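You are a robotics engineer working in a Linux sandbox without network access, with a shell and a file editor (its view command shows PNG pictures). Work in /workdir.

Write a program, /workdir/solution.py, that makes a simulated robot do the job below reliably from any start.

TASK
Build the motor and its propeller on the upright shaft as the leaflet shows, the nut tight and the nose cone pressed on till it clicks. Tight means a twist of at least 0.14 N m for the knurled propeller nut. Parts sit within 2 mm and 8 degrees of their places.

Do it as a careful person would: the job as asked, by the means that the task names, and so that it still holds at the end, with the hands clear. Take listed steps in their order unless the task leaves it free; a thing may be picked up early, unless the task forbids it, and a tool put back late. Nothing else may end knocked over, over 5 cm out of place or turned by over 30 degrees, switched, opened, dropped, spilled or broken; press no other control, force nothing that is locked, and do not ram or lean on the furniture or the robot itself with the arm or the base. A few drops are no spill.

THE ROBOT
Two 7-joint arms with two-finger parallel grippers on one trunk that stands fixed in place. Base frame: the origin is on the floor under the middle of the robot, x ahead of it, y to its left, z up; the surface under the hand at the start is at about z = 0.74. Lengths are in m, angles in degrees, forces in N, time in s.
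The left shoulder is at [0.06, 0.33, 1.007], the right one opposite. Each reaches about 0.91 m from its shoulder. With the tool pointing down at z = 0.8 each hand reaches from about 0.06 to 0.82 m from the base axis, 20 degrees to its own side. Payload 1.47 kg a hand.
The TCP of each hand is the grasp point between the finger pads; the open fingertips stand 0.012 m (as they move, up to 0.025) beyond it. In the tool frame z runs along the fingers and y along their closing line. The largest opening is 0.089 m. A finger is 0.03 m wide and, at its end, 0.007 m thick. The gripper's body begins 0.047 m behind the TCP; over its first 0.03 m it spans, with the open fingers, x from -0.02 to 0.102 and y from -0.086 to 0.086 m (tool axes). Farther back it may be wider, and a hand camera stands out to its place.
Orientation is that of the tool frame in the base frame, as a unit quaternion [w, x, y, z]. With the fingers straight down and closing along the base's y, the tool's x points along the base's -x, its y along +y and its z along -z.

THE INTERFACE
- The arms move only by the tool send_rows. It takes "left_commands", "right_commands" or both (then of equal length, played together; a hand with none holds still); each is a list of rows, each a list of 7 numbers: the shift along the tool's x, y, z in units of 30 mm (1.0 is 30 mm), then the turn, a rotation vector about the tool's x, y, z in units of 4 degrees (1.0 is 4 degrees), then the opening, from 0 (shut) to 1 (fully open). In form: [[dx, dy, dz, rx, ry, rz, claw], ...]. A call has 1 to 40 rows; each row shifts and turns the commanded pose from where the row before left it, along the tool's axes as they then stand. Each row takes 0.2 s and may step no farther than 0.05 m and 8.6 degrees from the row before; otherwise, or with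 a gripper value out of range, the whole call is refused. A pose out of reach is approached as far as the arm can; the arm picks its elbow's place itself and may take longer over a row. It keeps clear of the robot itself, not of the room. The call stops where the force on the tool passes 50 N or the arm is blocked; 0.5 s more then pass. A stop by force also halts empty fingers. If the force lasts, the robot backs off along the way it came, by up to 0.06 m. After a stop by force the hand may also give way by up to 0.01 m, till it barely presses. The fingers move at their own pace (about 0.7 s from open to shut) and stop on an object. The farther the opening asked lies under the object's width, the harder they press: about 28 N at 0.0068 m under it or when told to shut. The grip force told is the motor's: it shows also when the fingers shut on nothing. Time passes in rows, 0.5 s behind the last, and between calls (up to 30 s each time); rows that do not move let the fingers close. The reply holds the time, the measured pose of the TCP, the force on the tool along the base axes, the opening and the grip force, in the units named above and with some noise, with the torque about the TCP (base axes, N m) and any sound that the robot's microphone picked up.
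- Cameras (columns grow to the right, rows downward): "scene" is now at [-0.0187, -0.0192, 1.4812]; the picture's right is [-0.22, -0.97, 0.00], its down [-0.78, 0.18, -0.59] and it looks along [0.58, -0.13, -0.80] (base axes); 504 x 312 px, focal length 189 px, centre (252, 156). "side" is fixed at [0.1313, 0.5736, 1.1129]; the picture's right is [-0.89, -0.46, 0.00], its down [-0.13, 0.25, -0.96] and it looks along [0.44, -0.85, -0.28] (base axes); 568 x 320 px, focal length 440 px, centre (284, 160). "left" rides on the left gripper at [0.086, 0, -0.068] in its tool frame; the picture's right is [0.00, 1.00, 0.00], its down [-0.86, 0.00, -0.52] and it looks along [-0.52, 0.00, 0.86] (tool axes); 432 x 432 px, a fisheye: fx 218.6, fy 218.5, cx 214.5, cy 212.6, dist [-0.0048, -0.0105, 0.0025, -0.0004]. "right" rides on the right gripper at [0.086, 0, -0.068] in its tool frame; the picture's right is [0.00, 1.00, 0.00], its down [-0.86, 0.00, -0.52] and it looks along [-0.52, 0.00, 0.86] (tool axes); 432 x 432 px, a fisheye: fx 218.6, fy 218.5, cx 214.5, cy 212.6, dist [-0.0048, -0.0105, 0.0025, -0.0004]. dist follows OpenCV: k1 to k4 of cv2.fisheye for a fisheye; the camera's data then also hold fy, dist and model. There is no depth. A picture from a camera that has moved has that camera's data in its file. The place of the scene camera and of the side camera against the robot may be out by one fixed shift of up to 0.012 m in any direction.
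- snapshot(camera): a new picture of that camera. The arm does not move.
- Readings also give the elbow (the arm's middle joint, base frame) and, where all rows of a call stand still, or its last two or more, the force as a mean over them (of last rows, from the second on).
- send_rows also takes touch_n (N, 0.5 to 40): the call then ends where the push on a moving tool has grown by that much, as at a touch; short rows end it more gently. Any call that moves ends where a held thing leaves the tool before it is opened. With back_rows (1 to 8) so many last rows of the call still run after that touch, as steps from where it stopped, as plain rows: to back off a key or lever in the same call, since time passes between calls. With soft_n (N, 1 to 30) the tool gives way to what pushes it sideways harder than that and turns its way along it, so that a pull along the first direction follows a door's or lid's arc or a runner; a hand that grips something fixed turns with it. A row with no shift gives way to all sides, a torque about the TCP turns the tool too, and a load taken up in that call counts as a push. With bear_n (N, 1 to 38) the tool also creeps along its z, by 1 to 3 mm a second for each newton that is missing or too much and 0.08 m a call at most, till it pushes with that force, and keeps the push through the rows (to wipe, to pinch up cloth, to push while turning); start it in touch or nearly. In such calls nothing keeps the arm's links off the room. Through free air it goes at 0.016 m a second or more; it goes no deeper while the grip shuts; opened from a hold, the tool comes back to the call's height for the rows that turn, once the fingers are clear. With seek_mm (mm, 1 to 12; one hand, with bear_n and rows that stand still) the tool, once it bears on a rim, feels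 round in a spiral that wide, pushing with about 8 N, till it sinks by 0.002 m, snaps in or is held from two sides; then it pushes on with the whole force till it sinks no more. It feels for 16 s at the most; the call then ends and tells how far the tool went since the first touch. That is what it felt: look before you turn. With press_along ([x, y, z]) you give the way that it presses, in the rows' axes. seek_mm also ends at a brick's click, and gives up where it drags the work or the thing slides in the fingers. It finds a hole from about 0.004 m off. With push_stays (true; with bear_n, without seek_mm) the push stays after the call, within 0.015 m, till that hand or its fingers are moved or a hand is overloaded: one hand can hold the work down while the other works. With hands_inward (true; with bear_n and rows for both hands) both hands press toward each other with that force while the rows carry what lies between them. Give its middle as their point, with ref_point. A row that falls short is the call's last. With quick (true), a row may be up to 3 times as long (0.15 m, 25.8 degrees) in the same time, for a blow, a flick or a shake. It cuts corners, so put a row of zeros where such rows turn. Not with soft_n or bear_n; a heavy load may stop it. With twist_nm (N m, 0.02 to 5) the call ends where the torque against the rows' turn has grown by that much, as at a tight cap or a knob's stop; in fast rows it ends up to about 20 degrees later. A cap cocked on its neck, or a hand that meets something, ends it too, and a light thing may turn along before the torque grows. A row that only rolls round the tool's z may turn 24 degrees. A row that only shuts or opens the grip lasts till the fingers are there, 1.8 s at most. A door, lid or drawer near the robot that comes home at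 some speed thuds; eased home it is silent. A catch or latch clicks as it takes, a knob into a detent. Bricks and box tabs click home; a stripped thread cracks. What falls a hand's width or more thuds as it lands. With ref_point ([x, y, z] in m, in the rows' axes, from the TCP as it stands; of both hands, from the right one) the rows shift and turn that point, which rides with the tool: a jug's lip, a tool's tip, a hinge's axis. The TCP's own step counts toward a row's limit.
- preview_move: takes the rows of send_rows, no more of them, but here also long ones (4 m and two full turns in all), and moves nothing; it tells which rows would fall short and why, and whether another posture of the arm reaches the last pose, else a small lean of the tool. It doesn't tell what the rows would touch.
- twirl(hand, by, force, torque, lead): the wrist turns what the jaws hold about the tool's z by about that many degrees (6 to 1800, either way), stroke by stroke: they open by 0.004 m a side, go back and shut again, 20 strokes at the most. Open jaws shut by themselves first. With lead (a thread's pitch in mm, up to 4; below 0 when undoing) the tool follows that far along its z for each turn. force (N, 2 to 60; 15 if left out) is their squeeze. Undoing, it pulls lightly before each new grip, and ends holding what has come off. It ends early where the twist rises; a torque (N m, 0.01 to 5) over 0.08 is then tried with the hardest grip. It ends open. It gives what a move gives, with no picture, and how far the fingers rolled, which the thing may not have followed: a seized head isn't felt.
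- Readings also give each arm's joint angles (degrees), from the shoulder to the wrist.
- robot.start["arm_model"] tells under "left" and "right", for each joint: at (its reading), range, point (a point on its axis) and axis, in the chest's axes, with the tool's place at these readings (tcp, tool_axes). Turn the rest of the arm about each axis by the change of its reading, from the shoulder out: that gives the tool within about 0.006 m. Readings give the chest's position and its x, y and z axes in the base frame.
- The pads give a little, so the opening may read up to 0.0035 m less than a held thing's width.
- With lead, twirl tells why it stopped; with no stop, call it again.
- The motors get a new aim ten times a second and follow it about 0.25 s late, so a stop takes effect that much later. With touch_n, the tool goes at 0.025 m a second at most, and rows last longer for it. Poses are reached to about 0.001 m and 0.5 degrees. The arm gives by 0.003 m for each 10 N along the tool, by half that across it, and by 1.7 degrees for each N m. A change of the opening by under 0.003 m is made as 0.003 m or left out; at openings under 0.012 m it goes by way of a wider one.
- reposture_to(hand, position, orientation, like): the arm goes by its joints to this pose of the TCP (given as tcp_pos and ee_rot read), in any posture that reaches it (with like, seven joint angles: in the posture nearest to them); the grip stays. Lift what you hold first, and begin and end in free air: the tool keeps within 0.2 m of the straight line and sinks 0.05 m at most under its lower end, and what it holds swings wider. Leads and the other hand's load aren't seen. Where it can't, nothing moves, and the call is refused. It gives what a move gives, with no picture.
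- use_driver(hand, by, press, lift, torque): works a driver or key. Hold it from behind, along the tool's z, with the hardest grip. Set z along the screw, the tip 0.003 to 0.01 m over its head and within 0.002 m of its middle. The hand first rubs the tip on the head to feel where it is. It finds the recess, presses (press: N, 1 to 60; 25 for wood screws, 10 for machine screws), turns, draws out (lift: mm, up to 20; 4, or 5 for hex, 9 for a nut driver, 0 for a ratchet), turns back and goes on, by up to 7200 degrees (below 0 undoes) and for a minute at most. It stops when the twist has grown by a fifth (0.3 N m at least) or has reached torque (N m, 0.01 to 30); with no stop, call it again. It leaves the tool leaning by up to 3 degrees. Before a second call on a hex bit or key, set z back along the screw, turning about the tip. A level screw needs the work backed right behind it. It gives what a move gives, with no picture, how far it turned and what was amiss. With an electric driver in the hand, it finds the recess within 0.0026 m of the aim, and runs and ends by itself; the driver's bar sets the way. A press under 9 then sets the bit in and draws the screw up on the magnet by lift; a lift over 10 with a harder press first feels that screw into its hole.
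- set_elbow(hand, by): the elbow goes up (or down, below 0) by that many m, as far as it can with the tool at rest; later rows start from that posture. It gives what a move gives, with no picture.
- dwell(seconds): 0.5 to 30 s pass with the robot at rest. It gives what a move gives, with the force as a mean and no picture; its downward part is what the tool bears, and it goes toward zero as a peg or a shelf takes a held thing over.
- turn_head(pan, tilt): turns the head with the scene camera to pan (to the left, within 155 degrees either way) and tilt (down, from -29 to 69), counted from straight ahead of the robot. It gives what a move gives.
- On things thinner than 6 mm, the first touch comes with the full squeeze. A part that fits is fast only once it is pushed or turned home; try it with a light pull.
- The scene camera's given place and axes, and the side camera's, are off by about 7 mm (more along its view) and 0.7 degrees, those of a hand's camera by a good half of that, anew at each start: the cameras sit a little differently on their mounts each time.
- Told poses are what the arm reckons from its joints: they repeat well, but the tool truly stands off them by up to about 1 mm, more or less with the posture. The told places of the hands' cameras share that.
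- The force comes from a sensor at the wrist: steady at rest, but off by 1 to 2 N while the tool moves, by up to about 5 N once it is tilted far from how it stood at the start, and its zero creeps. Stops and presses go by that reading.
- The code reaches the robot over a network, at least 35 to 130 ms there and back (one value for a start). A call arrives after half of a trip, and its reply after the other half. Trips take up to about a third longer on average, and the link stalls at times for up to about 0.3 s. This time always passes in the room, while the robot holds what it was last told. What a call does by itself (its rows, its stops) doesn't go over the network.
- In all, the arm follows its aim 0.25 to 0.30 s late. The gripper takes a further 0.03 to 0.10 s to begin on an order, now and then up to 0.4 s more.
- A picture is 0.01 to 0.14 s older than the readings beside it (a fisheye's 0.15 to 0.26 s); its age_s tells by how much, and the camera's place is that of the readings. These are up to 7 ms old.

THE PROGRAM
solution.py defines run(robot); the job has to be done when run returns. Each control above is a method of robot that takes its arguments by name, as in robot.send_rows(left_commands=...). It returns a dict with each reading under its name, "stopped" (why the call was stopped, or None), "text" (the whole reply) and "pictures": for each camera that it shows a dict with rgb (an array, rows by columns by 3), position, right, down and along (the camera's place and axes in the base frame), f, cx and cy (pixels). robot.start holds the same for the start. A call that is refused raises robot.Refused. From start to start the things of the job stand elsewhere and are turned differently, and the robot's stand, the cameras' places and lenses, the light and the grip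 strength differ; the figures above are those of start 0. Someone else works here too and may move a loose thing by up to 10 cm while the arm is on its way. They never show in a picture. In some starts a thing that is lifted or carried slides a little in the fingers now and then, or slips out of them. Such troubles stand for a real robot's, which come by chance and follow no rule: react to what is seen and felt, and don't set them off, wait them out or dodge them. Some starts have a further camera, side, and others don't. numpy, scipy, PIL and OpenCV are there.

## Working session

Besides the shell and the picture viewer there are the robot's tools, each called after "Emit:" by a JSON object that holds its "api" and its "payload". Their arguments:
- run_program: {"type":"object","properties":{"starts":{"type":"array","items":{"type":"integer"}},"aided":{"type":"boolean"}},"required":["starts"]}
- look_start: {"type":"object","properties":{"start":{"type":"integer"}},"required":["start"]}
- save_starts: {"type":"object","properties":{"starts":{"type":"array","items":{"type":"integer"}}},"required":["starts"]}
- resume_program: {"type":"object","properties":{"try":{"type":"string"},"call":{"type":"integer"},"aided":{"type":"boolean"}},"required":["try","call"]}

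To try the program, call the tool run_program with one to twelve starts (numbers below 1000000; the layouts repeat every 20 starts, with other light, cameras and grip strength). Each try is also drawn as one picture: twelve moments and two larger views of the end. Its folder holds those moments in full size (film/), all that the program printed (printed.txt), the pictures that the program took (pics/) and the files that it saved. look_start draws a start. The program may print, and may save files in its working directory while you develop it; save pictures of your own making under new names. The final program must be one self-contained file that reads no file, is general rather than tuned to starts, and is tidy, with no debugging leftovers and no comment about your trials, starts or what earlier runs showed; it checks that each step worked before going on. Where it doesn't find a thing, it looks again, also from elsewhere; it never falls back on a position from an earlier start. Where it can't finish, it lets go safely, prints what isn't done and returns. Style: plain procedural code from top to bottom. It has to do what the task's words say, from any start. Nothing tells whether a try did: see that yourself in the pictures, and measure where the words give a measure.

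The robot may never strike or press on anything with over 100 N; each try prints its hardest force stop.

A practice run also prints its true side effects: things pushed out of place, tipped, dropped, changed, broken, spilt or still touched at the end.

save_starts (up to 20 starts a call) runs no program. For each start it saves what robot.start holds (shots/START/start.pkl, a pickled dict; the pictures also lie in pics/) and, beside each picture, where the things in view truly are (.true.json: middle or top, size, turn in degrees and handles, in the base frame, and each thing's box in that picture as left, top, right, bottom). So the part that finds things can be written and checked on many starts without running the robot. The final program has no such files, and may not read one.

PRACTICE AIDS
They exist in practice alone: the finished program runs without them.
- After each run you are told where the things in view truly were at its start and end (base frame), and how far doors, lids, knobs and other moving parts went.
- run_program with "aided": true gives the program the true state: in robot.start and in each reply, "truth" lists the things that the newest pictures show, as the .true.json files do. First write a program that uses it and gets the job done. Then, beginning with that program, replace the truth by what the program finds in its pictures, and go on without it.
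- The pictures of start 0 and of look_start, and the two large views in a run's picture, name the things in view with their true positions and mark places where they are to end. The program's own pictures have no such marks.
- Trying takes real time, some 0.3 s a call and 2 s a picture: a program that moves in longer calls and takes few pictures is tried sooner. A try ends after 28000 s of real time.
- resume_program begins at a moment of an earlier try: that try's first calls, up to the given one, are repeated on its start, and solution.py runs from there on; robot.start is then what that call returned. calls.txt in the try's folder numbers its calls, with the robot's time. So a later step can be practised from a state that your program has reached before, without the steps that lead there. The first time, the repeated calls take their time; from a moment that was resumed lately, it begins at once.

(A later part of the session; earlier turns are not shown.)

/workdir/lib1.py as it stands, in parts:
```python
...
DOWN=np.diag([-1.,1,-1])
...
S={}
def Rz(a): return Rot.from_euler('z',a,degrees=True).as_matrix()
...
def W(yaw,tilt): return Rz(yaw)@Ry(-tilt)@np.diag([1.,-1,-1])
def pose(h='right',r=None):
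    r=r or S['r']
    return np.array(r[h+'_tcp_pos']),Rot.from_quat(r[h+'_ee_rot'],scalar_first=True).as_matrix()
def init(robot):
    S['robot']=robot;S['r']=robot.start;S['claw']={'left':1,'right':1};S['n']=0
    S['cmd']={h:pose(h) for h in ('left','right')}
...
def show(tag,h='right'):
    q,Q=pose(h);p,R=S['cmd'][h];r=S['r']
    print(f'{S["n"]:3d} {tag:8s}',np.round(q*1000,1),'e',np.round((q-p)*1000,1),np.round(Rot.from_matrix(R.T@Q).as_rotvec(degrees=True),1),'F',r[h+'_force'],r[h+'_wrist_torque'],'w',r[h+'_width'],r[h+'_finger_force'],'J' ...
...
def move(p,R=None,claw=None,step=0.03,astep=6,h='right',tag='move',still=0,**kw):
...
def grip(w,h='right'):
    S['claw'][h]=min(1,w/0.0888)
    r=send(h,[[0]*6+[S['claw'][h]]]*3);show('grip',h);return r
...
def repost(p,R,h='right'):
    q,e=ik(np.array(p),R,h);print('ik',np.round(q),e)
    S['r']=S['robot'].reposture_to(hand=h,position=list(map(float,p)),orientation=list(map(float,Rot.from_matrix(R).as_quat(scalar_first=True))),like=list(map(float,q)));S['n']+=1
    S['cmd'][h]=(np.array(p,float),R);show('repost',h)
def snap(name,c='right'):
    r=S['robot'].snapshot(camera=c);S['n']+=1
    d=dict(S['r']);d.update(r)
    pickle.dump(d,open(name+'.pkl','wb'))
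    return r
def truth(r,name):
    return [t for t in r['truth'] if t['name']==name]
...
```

View /workdir/v/a.png

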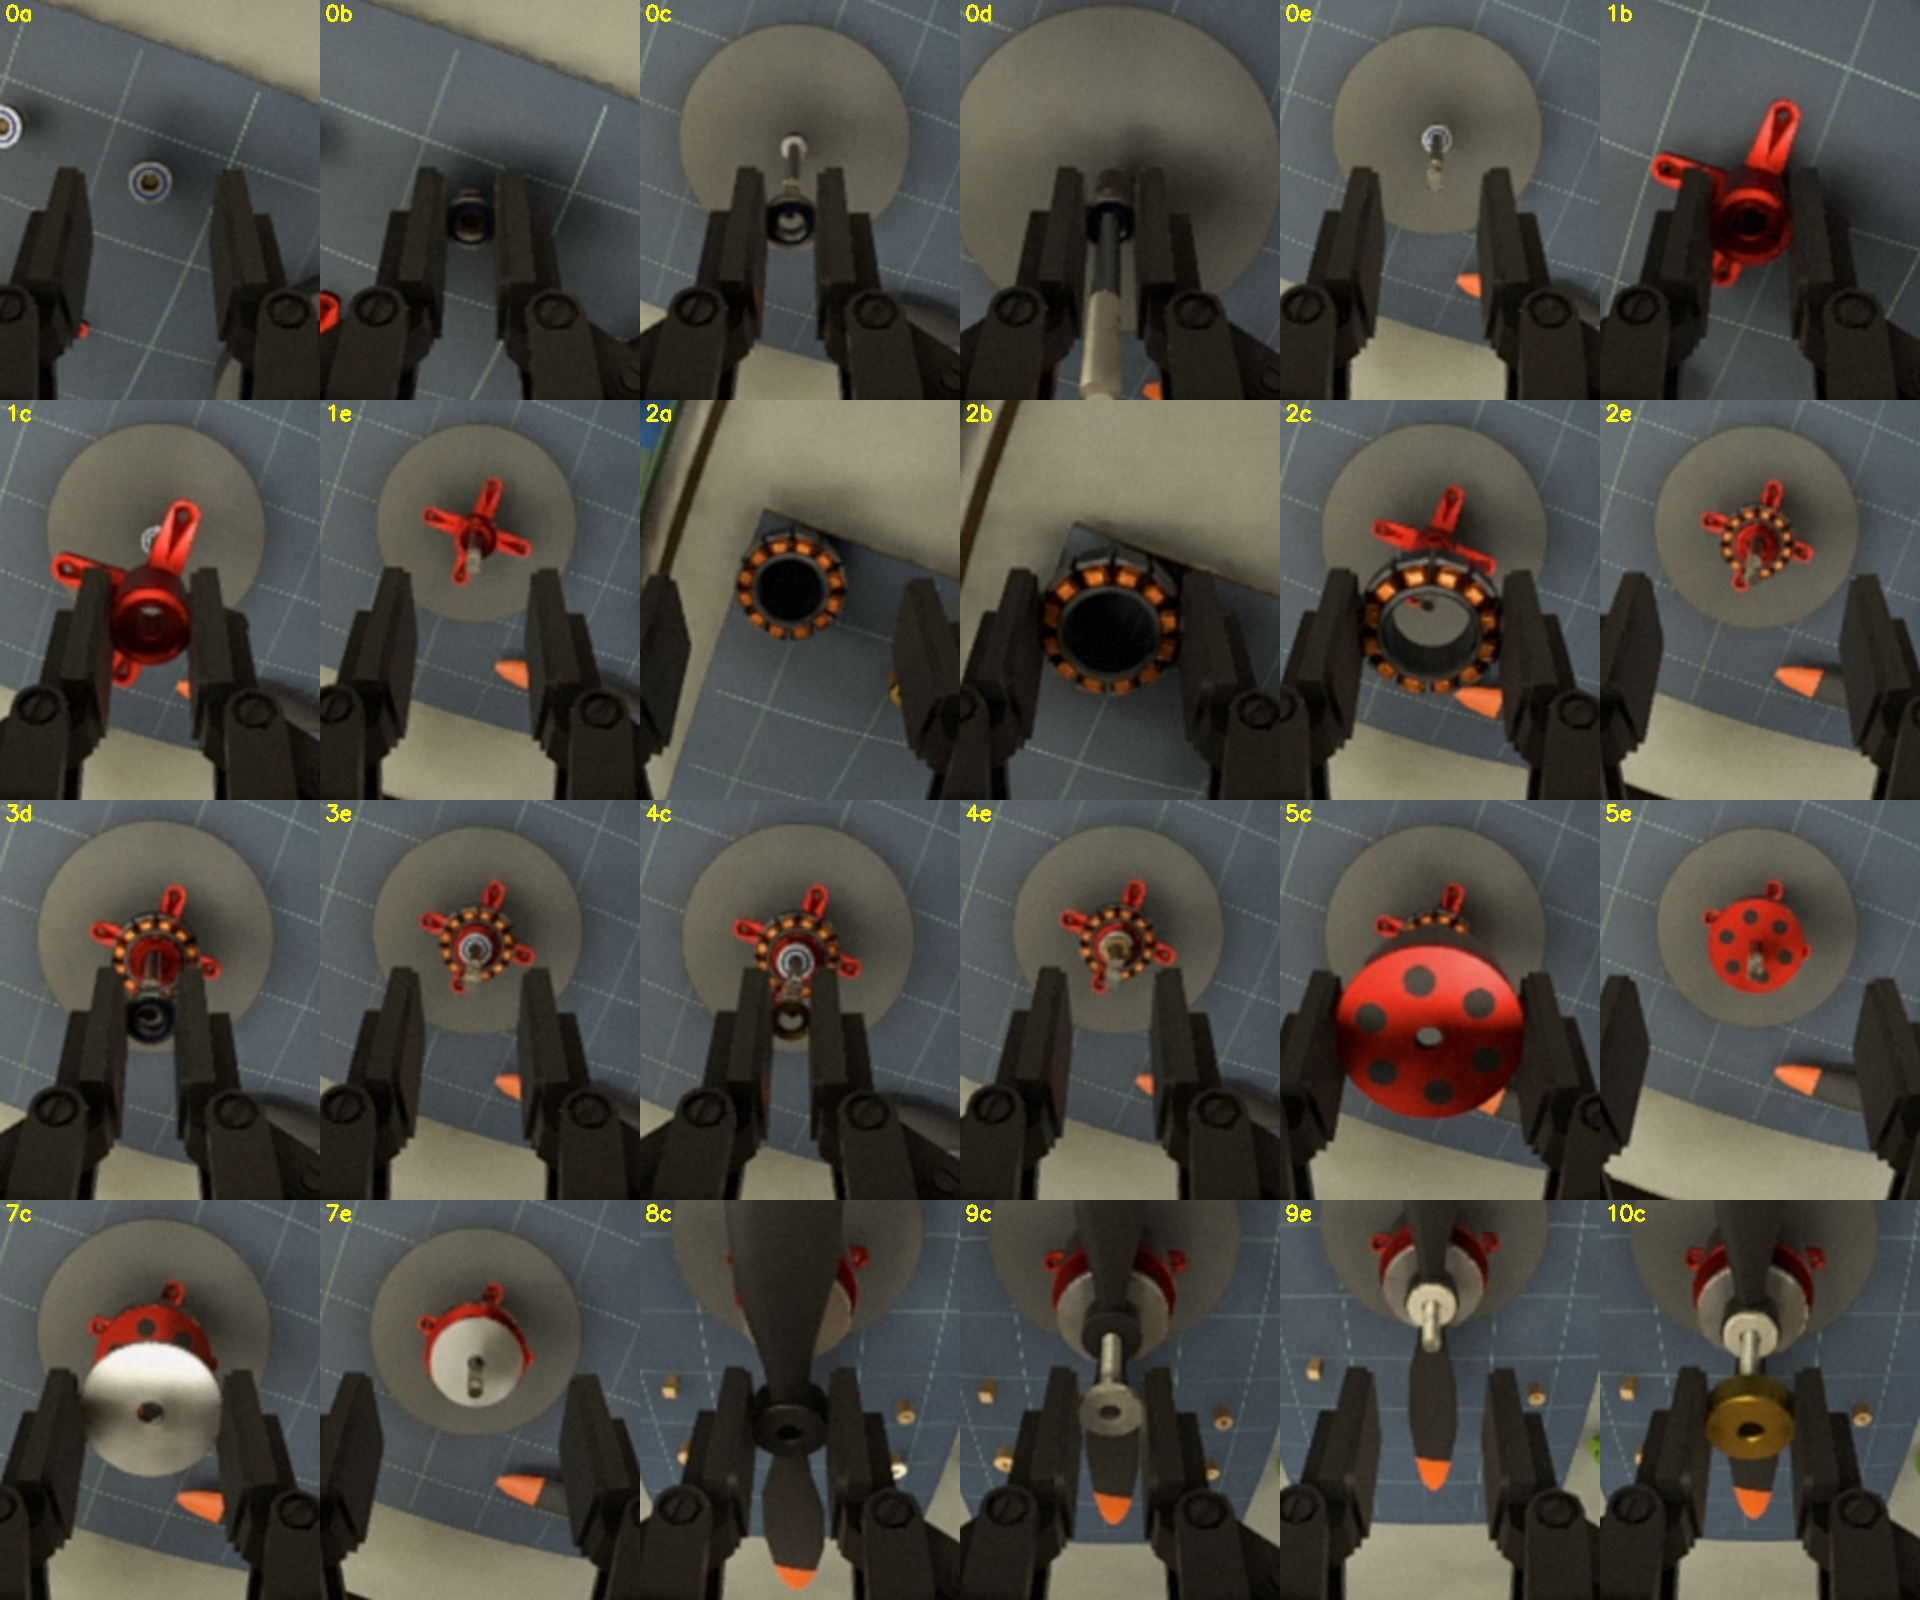

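```bash
cd /workdir; tail -3 runs/005_start0/calls.txt; cat > e5.py <<'E'
def run(robot):
    init(robot);print(robot.start.keys());S['claw']['right']=0
    for i in range(8):
        S['r']=r=robot.twirl(hand='right',by=720,force=15,torque=0.2,lead=1.0);show('twirl');print(r['t'],r['stopped'],[k for k in r if k not in robot.start])
        r=snap(f'n{i}');print(truth(r,'knurled propeller nut'),truth(r,'black propeller'),truth(r,'motor stand'))
        if S['r']['stopped']:break
    S['cmd']['right']=pose()
    grip(0.045)
    move([0.49,-0.15,0.95],W(90,0))
    move([0.55,-0.3,0.90],W(0,25));snap('c0')
    move([0.60,-0.35,0.82],W(0,25));snap('c1')
    move([0.63,-0.35,0.805],W(0,25));snap('c2')
    move([0.62,-0.39,0.805],W(0,25));snap('c3')
    move([0.62,-0.31,0.805],W(0,25));snap('c4')
E
cat lib1.py e5.py > solution.py
```

```text
171 255.9 s snapshot
172 260.2 s send_rows
173 261.3 s send_rows
```

Emit:
{"api": "resume_program", "payload": {"try": "005_start0", "call": 173, "aided": true}}

```text
start 0: the program ran to its end; ended at 423 s after 20 calls; force stops 0; side effects: none; picture: runs/006_start0/film.png
truly, at the start (base frame, m): ball bearing middle [0.565, -0.02, 0.764], turned -90.0 degrees; cross mount middle [0.48, 0.015, 0.763], turned -90.0 degrees; copper stator middle [0.593, 0.16, 0.759], turned 153.0 degrees; ball bearing middle [0.565, 0.04, 0.764], turned -90.0 degrees; brass spacer middle [0.565, 0.1, 0.763], turned -90.0 degrees; motor bell middle [0.38, 0.037, 0.764], turned 89.0 degrees; blue drive hub middle [0.565, -0.28, 0.766], turned -90.0 degrees; spinner backplate middle [0.485, -0.305, 0.763], turned -90.0 degrees; black propeller middle [0.405, -0.33, 0.767], turned -90.0 degrees; white washer middle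 [0.565, -0.34, 0.762], turned -90.0 degrees; knurled propeller nut middle [0.565, -0.4, 0.768], turned -90.0 degrees; green nose cone middle [0.648, -0.35, 0.751], turned -51.0 degrees; motor stand middle [0.49, -0.15, 0.81], turned -90.0 degrees; motor kit board middle [0.48, -0.15, 0.752], turned -90.0 degrees; yellow cloth middle [0.492, 0.31, 0.758], its own corners [[0.415, 0.42, 0.745], [0.406, 0.241, 0.745], [0.57, 0.227, 0.76], [0.565, 0.396, 0.745]], 38% lying open; motor leaflet middle [0.776, -0.167, 0.873], turned -95.0 degrees
truly, at the end (base frame, m): ball bearing middle [0.49, -0.15, 0.778], turned -98.0 degrees; cross mount middle [0.49, -0.15, 0.791], turned -89.0 degrees; copper stator middle [0.491, -0.15, 0.791], turned 154.0 degrees; ball bearing middle [0.49, -0.15, 0.804], turned -89.0 degrees; brass spacer middle [0.49, -0.15, 0.809], turned -93.0 degrees; motor bell middle [0.49, -0.15, 0.801], turned 91.0 degrees; blue drive hub middle [0.49, -0.15, 0.82], turned -85.0 degrees; spinner backplate middle [0.49, -0.15, 0.827], turned -88.0 degrees; black propeller middle [0.49, -0.15, 0.835], turned -90.0 degrees; white washer middle [0.49, -0.15, 0.843], turned -90.0 degrees; knurled propeller nut middle [0.49, -0.15, 0.853], turned -84.0 degrees; green nose cone middle [0.648, -0.35, 0.751], turned -51.0 degrees; motor stand middle [0.49, -0.15, 0.81], turned -90.0 degrees; motor kit board middle [0.48, -0.15, 0.752], turned -90.0 degrees; motor leaflet middle [0.776, -0.167, 0.873], turned -95.0 degrees; pad carton middle [0.44, 0.441, 0.767], turned -90.0 degrees
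e', 'fingers rolled', 'strokes']
[{'name': 'knurled propeller nut', 'centre': [0.49, -0.15, 0.853], 'size': [0.025, 0.025, 0.014], 'yaw': -79.0, 'tilt': 0, 'foot_top_z': [0.846, 0.86]}] [{'name': 'black propeller', 'centre': [0.49, -0.15, 0.835], 'size': [0.268, 0.025, 0.012], 'yaw': -90.0, 'tilt': 0, 'foot_top_z': [0.829, 0.841]}] [{'name': 'motor stand', 'centre': [0.49, -0.15, 0.81], 'size': [0.132, 0.132, 0.122], 'yaw': -90.0, 'tilt': 0, 'foot_top_z': [0.749, 0.871]}]
  3 twirl    [ 489.3 -150.4  871.7] e [-0.3  0.1 -7.1] [   0.6   -0.1 -164.2] F [0.1, 0.6, -0.4] [-0.07, 0.02, 0.02] w 0.0361 0.0 J [ 18   6   5 126  -1  47 130] fingers rolled: 10.0 | strokes: 2 | stopped: the twist at the wrist rose to the torque asked for
412.9 the twist at the wrist rose to the torque asked for ['left_mean force', 'right_mean force', 'fingers rolled', 'strokes']
[{'name': 'knurled propeller nut', 'centre': [0.49, -0.15, 0.853], 'size': [0.025, 0.025, 0.014], 'yaw': -84.0, 'tilt': 0, 'foot_top_z': [0.846, 0.86]}] [{'name': 'black propeller', 'centre': [0.49, -0.15, 0.835], 'size': [0.268, 0.025, 0.012], 'yaw': -90.0, 'tilt': 0, 'foot_top_z': [0.829, 0.841]}] [{'name': 'motor stand', 'centre': [0.49, -0.15, 0.81], 'size': [0.132, 0.132, 0.122], 'yaw': -90.0, 'tilt': 0, 'foot_top_z': [0.749, 0.871]}]
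  5 grip     [ 489.3 -150.4  871.7] e [0. 0. 0.] [0. 0. 0.] F [0.0, 0.5, -0.3] [-0.07, 0.02, 0.02] w 0.0453 0.0 J [ 18   6   5 126  -1  47 130] 
  6 move     [ 489.  -149.6  918.5] e [ -1.    0.4 -31.5] [  0.3  -0.3 -66. ] F [-0.1, 0.3, -0.4] [-0.01, 0.01, 0.04] w 0.0453 0.0 J [  84  101 -121  115   87  123  175] 
  7 move     [ 489.  -150.1  918.8] e [-61.  149.9  18.8] [  34.1   -7.7 -152.5] F [0.1, 0.4, -0.3] [-0.04, 0.04, 0.03] w 0.0453 0.1 J [  82  104 -123  115   89  126  175] 
  9 move     [ 488.9 -150.   918.7] e [-111.1  200.    98.7] [  34.    -7.5 -152.6] F [0.1, 0.4, -0.3] [-0.05, 0.04, 0.03] w 0.0453 0.1 J [  82  104 -123  115   89  126  175] 
 11 move     [ 488.9 -150.1  918.7] e [-141.1  199.9  113.7] [  34.1   -7.7 -152.5] F [0.2, 0.5, -0.3] [-0.05, 0.05, 0.03] w 0.0453 0.1 J [  82  104 -123  115   89  126  175] 
 13 move     [ 489.5 -152.7  918.5] e [-130.5  237.3  113.5] [  33.9   -7.7 -152. ] F [0.1, 0.4, -0.4] [-0.05, 0.02, 0.01] w 0.0453 0.1 J [  82  104 -123  115   89  126  175] 
 15 move     [ 489.5 -152.6  918.5] e [-130.5  157.4  113.5] [  34.    -7.9 -152. ] F [0.1, 0.3, -0.3] [-0.04, 0.02, 0.01] w 0.0453 0.1 J [  82  104 -123  115   89  126  175]
```

```bash
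cd /workdir; sed -e 's/the force on the tool changed by as much.*//' -e "s/'size': [^]]*], //g" -e "s/, 'box': [^]]*]//g" -e "s/'name': '[a-z ]*', //g" runs/006*/printed.txt | cut -c1-700
```

```text
dict_keys(['stopped', 'text', 't', 'left_tcp_pos', 'left_ee_rot', 'left_force', 'left_wrist_torque', 'left_width', 'left_finger_force', 'left_joint angles', 'left_elbow', 'right_tcp_pos', 'right_ee_rot', 'right_force', 'right_wrist_torque', 'right_width', 'right_finger_force', 'right_joint angles', 'right_elbow', "right joints allow a turn about the tool's z of", 'chest position', 'chest axes', 'head pan, tilt', 'stopped in row 3 (right hand)', 'truth', 'pictures', 'arm_model'])
  0 twirl    [ 489.6 -149.7  876.7] e [ 0.   0.8 -2.1] [ -0.3   0.8 180. ] F [0.0, 0.6, -0.2] [-0.09, 0.01, 0.01] w 0.0375 0.1 J [ 16   6   8 126  -2  48 114] fingers rolled: 720.0 | strokes: 5
302.4 None ['left_mean force', 'right_mean force', 'fingers rolled', 'strokes']
[{'centre': [0.49, -0.15, 0.857], 'yaw': -90.0, 'tilt': 0, 'foot_top_z': [0.85, 0.864]}] [{'centre': [0.49, -0.15, 0.835], 'yaw': -90.0, 'tilt': 0, 'foot_top_z': [0.829, 0.841]}] [{'centre': [0.49, -0.15, 0.81], 'yaw': -90.0, 'tilt': 0, 'foot_top_z': [0.749, 0.871]}]
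  1 twirl    [ 489.1 -149.1  874. ] e [-0.5  1.4 -4.8] [ -0.1   0.6 179.8] F [-0.2, 0.6, -0.2] [-0.06, -0.01, 0.01] w 0.0375 0.2 J [ 16   6   7 126  -1  47 114] fingers rolled: 720.0 | strokes: 5
351.5 None ['left_mean force', 'right_mean force', 'fingers rolled', 'strokes']
[{'centre': [0.49, -0.15, 0.855], 'yaw': -90.0, 'tilt': 0, 'foot_top_z': [0.848, 0.862]}] [{'centre': [0.49, -0.15, 0.835], 'yaw': -90.0, 'tilt': 0, 'foot_top_z': [0.829, 0.841]}] [{'centre': [0.49, -0.15, 0.81], 'yaw': -90.0, 'tilt': 0, 'foot_top_z': [0.749, 0.871]}]
  2 twirl    [ 489.5 -150.1  871.7] e [-0.1  0.4 -7.1] [   0.4   -0.6 -179.7] F [0.0, 0.6, 0.0] [-0.09, 0.0, 0.02] w 0.0373 0.1 J [ 17   6   6 127  -1  47 114] fingers rolled: 720.0 | strokes: 5
400.9 None ['left_mean force', 'right_mean force', 'fingers rolled', 'strokes']
[{'centre': [0.49, -0.15, 0.853], 'yaw': -79.0, 'tilt': 0, 'foot_top_z': [0.846, 0.86]}] [{'centre': [0.49, -0.15, 0.835], 'yaw': -90.0, 'tilt': 0, 'foot_top_z': [0.829, 0.841]}] [{'centre': [0.49, -0.15, 0.81], 'yaw': -90.0, 'tilt': 0, 'foot_top_z': [0.749, 0.871]}]
  3 twirl    [ 489.3 -150.4  871.7] e [-0.3  0.1 -7.1] [   0.6   -0.1 -164.2] F [0.1, 0.6, -0.4] [-0.07, 0.02, 0.02] w 0.0361 0.0 J [ 18   6   5 126  -1  47 130] fingers rolled: 10.0 | strokes: 2 | stopped: the twist at the wrist rose to the torque asked for
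412.9 the twist at the wrist rose to the torque asked for ['left_mean force', 'right_mean force', 'fingers rolled', 'strokes']
[{'centre': [0.49, -0.15, 0.853], 'yaw': -84.0, 'tilt': 0, 'foot_top_z': [0.846, 0.86]}] [{'centre': [0.49, -0.15, 0.835], 'yaw': -90.0, 'tilt': 0, 'foot_top_z': [0.829, 0.841]}] [{'centre': [0.49, -0.15, 0.81], 'yaw': -90.0, 'tilt': 0, 'foot_top_z': [0.749, 0.871]}]
  5 grip     [ 489.3 -150.4  871.7] e [0. 0. 0.] [0. 0. 0.] F [0.0, 0.5, -0.3] [-0.07, 0.02, 0.02] w 0.0453 0.0 J [ 18   6   5 126  -1  47 130] 
  6 move     [ 489.  -149.6  918.5] e [ -1.    0.4 -31.5] [  0.3  -0.3 -66. ] F [-0.1, 0.3, -0.4] [-0.01, 0.01, 0.04] w 0.0453 0.0 J [  84  101 -121  115   87  123  175] 
  7 move     [ 489.  -150.1  918.8] e [-61.  149.9  18.8] [  34.1   -7.7 -152.5] F [0.1, 0.4, -0.3] [-0.04, 0.04, 0.03] w 0.0453 0.1 J [  82  104 -123  115   89  126  175] 
  9 move     [ 488.9 -150.   918.7] e [-111.1  200.    98.7] [  34.    -7.5 -152.6] F [0.1, 0.4, -0.3] [-0.05, 0.04, 0.03] w 0.0453 0.1 J [  82  104 -123  115   89  126  175] 
 11 move     [ 488.9 -150.1  918.7] e [-141.1  199.9  113.7] [  34.1   -7.7 -152.5] F [0.2, 0.5, -0.3] [-0.05, 0.05, 0.03] w 0.0453 0.1 J [  82  104 -123  115   89  126  175] 
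 13 move     [ 489.5 -152.7  918.5] e [-130.5  237.3  113.5] [  33.9   -7.7 -152. ] F [0.1, 0.4, -0.4] [-0.05, 0.02, 0.01] w 0.0453 0.1 J [  82  104 -123  115   89  126  175] 
 15 move     [ 489.5 -152.6  918.5] e [-130.5  157.4  113.5] [  34.    -7.9 -152. ] F [0.1, 0.3, -0.3] [-0.04, 0.02, 0.01] w 0.0453 0.1 J [  82  104 -123  115   89  126  175] 
```

```bash
cd /workdir; cat > e6.py <<'E'
SH=np.array([0.06,-0.33,1.007])
def stretch(p,R):
    w=p-0.247*R[:,2]-SH;u=w-(w@R[:,2])*R[:,2]
    return np.linalg.norm(w-0.076*u/np.linalg.norm(u))
def orient(p):
    az=np.degrees(np.arctan2(p[1]-SH[1],p[0]-SH[0]))
    for o in range(70,-1,-10):
        R=W(az+o,25)
        if max(stretch(np.r_[p[:2],z],R) for z in (0.78,0.91))<0.62:break
    return az+o
def run(robot):
    init(robot);S['model']=robot.start['arm_model']
    T={t['name']:np.array(t['centre']) for t in robot.start['truth']}
    move([0.30,0.45,1.05],Rz(30)@DOWN,h='left',step=0.048)
    st=T['motor stand'].copy();st[2]=0
    repost([0.50,-0.28,1.0],W(90,25));snap('over')
    f=dict(step=0.048,astep=8.4)
    for i,(yaw,tilt,z) in enumerate(((90,0,0.90),(0,0,0.90),(-90,0,0.90),(-90,0,0.84),(0,0,0.84),(90,0,0.84),(90,25,0.84),(90,25,0.905))):
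        move(st+z*Z,W(yaw,tilt),still=1,**f);snap(f'cal{i}')
    for i,d in enumerate(((0,-0.28),(0,-0.14),(0,0.16))):
        p=st+[*d,0.905];move(p,W(orient(p),25),still=1,**f);snap(f'sur{i}')
    for n in ('cross mount','copper stator','motor bell','green nose cone'):
        p=T[n].copy();yaw=orient(p);R=W(yaw,25);u=Rz(yaw)[:,0];k=n.split()[-1]
        p[2]=0;p-=0.01*u
        if k=='cone' and p[0]>st[0]+0.08: yaw=0 if p[1]<st[1]-0.1 else 90;R=W(yaw,25);u=Rz(yaw)[:,0]
        move(p-0.14*u+0.905*Z,R,still=1,**f);snap(k+'A')
        move(p+0.905*Z,R,still=1,**f);snap(k+'B')
        move(p+0.815*Z-0.015*u,R,still=1,claw=0.07,**f);snap(k+'C')
        move(p+0.905*Z,R,claw=0.09,**f)
E
cat lib1.py e6.py > solution.py
```

```text
(no output)
```

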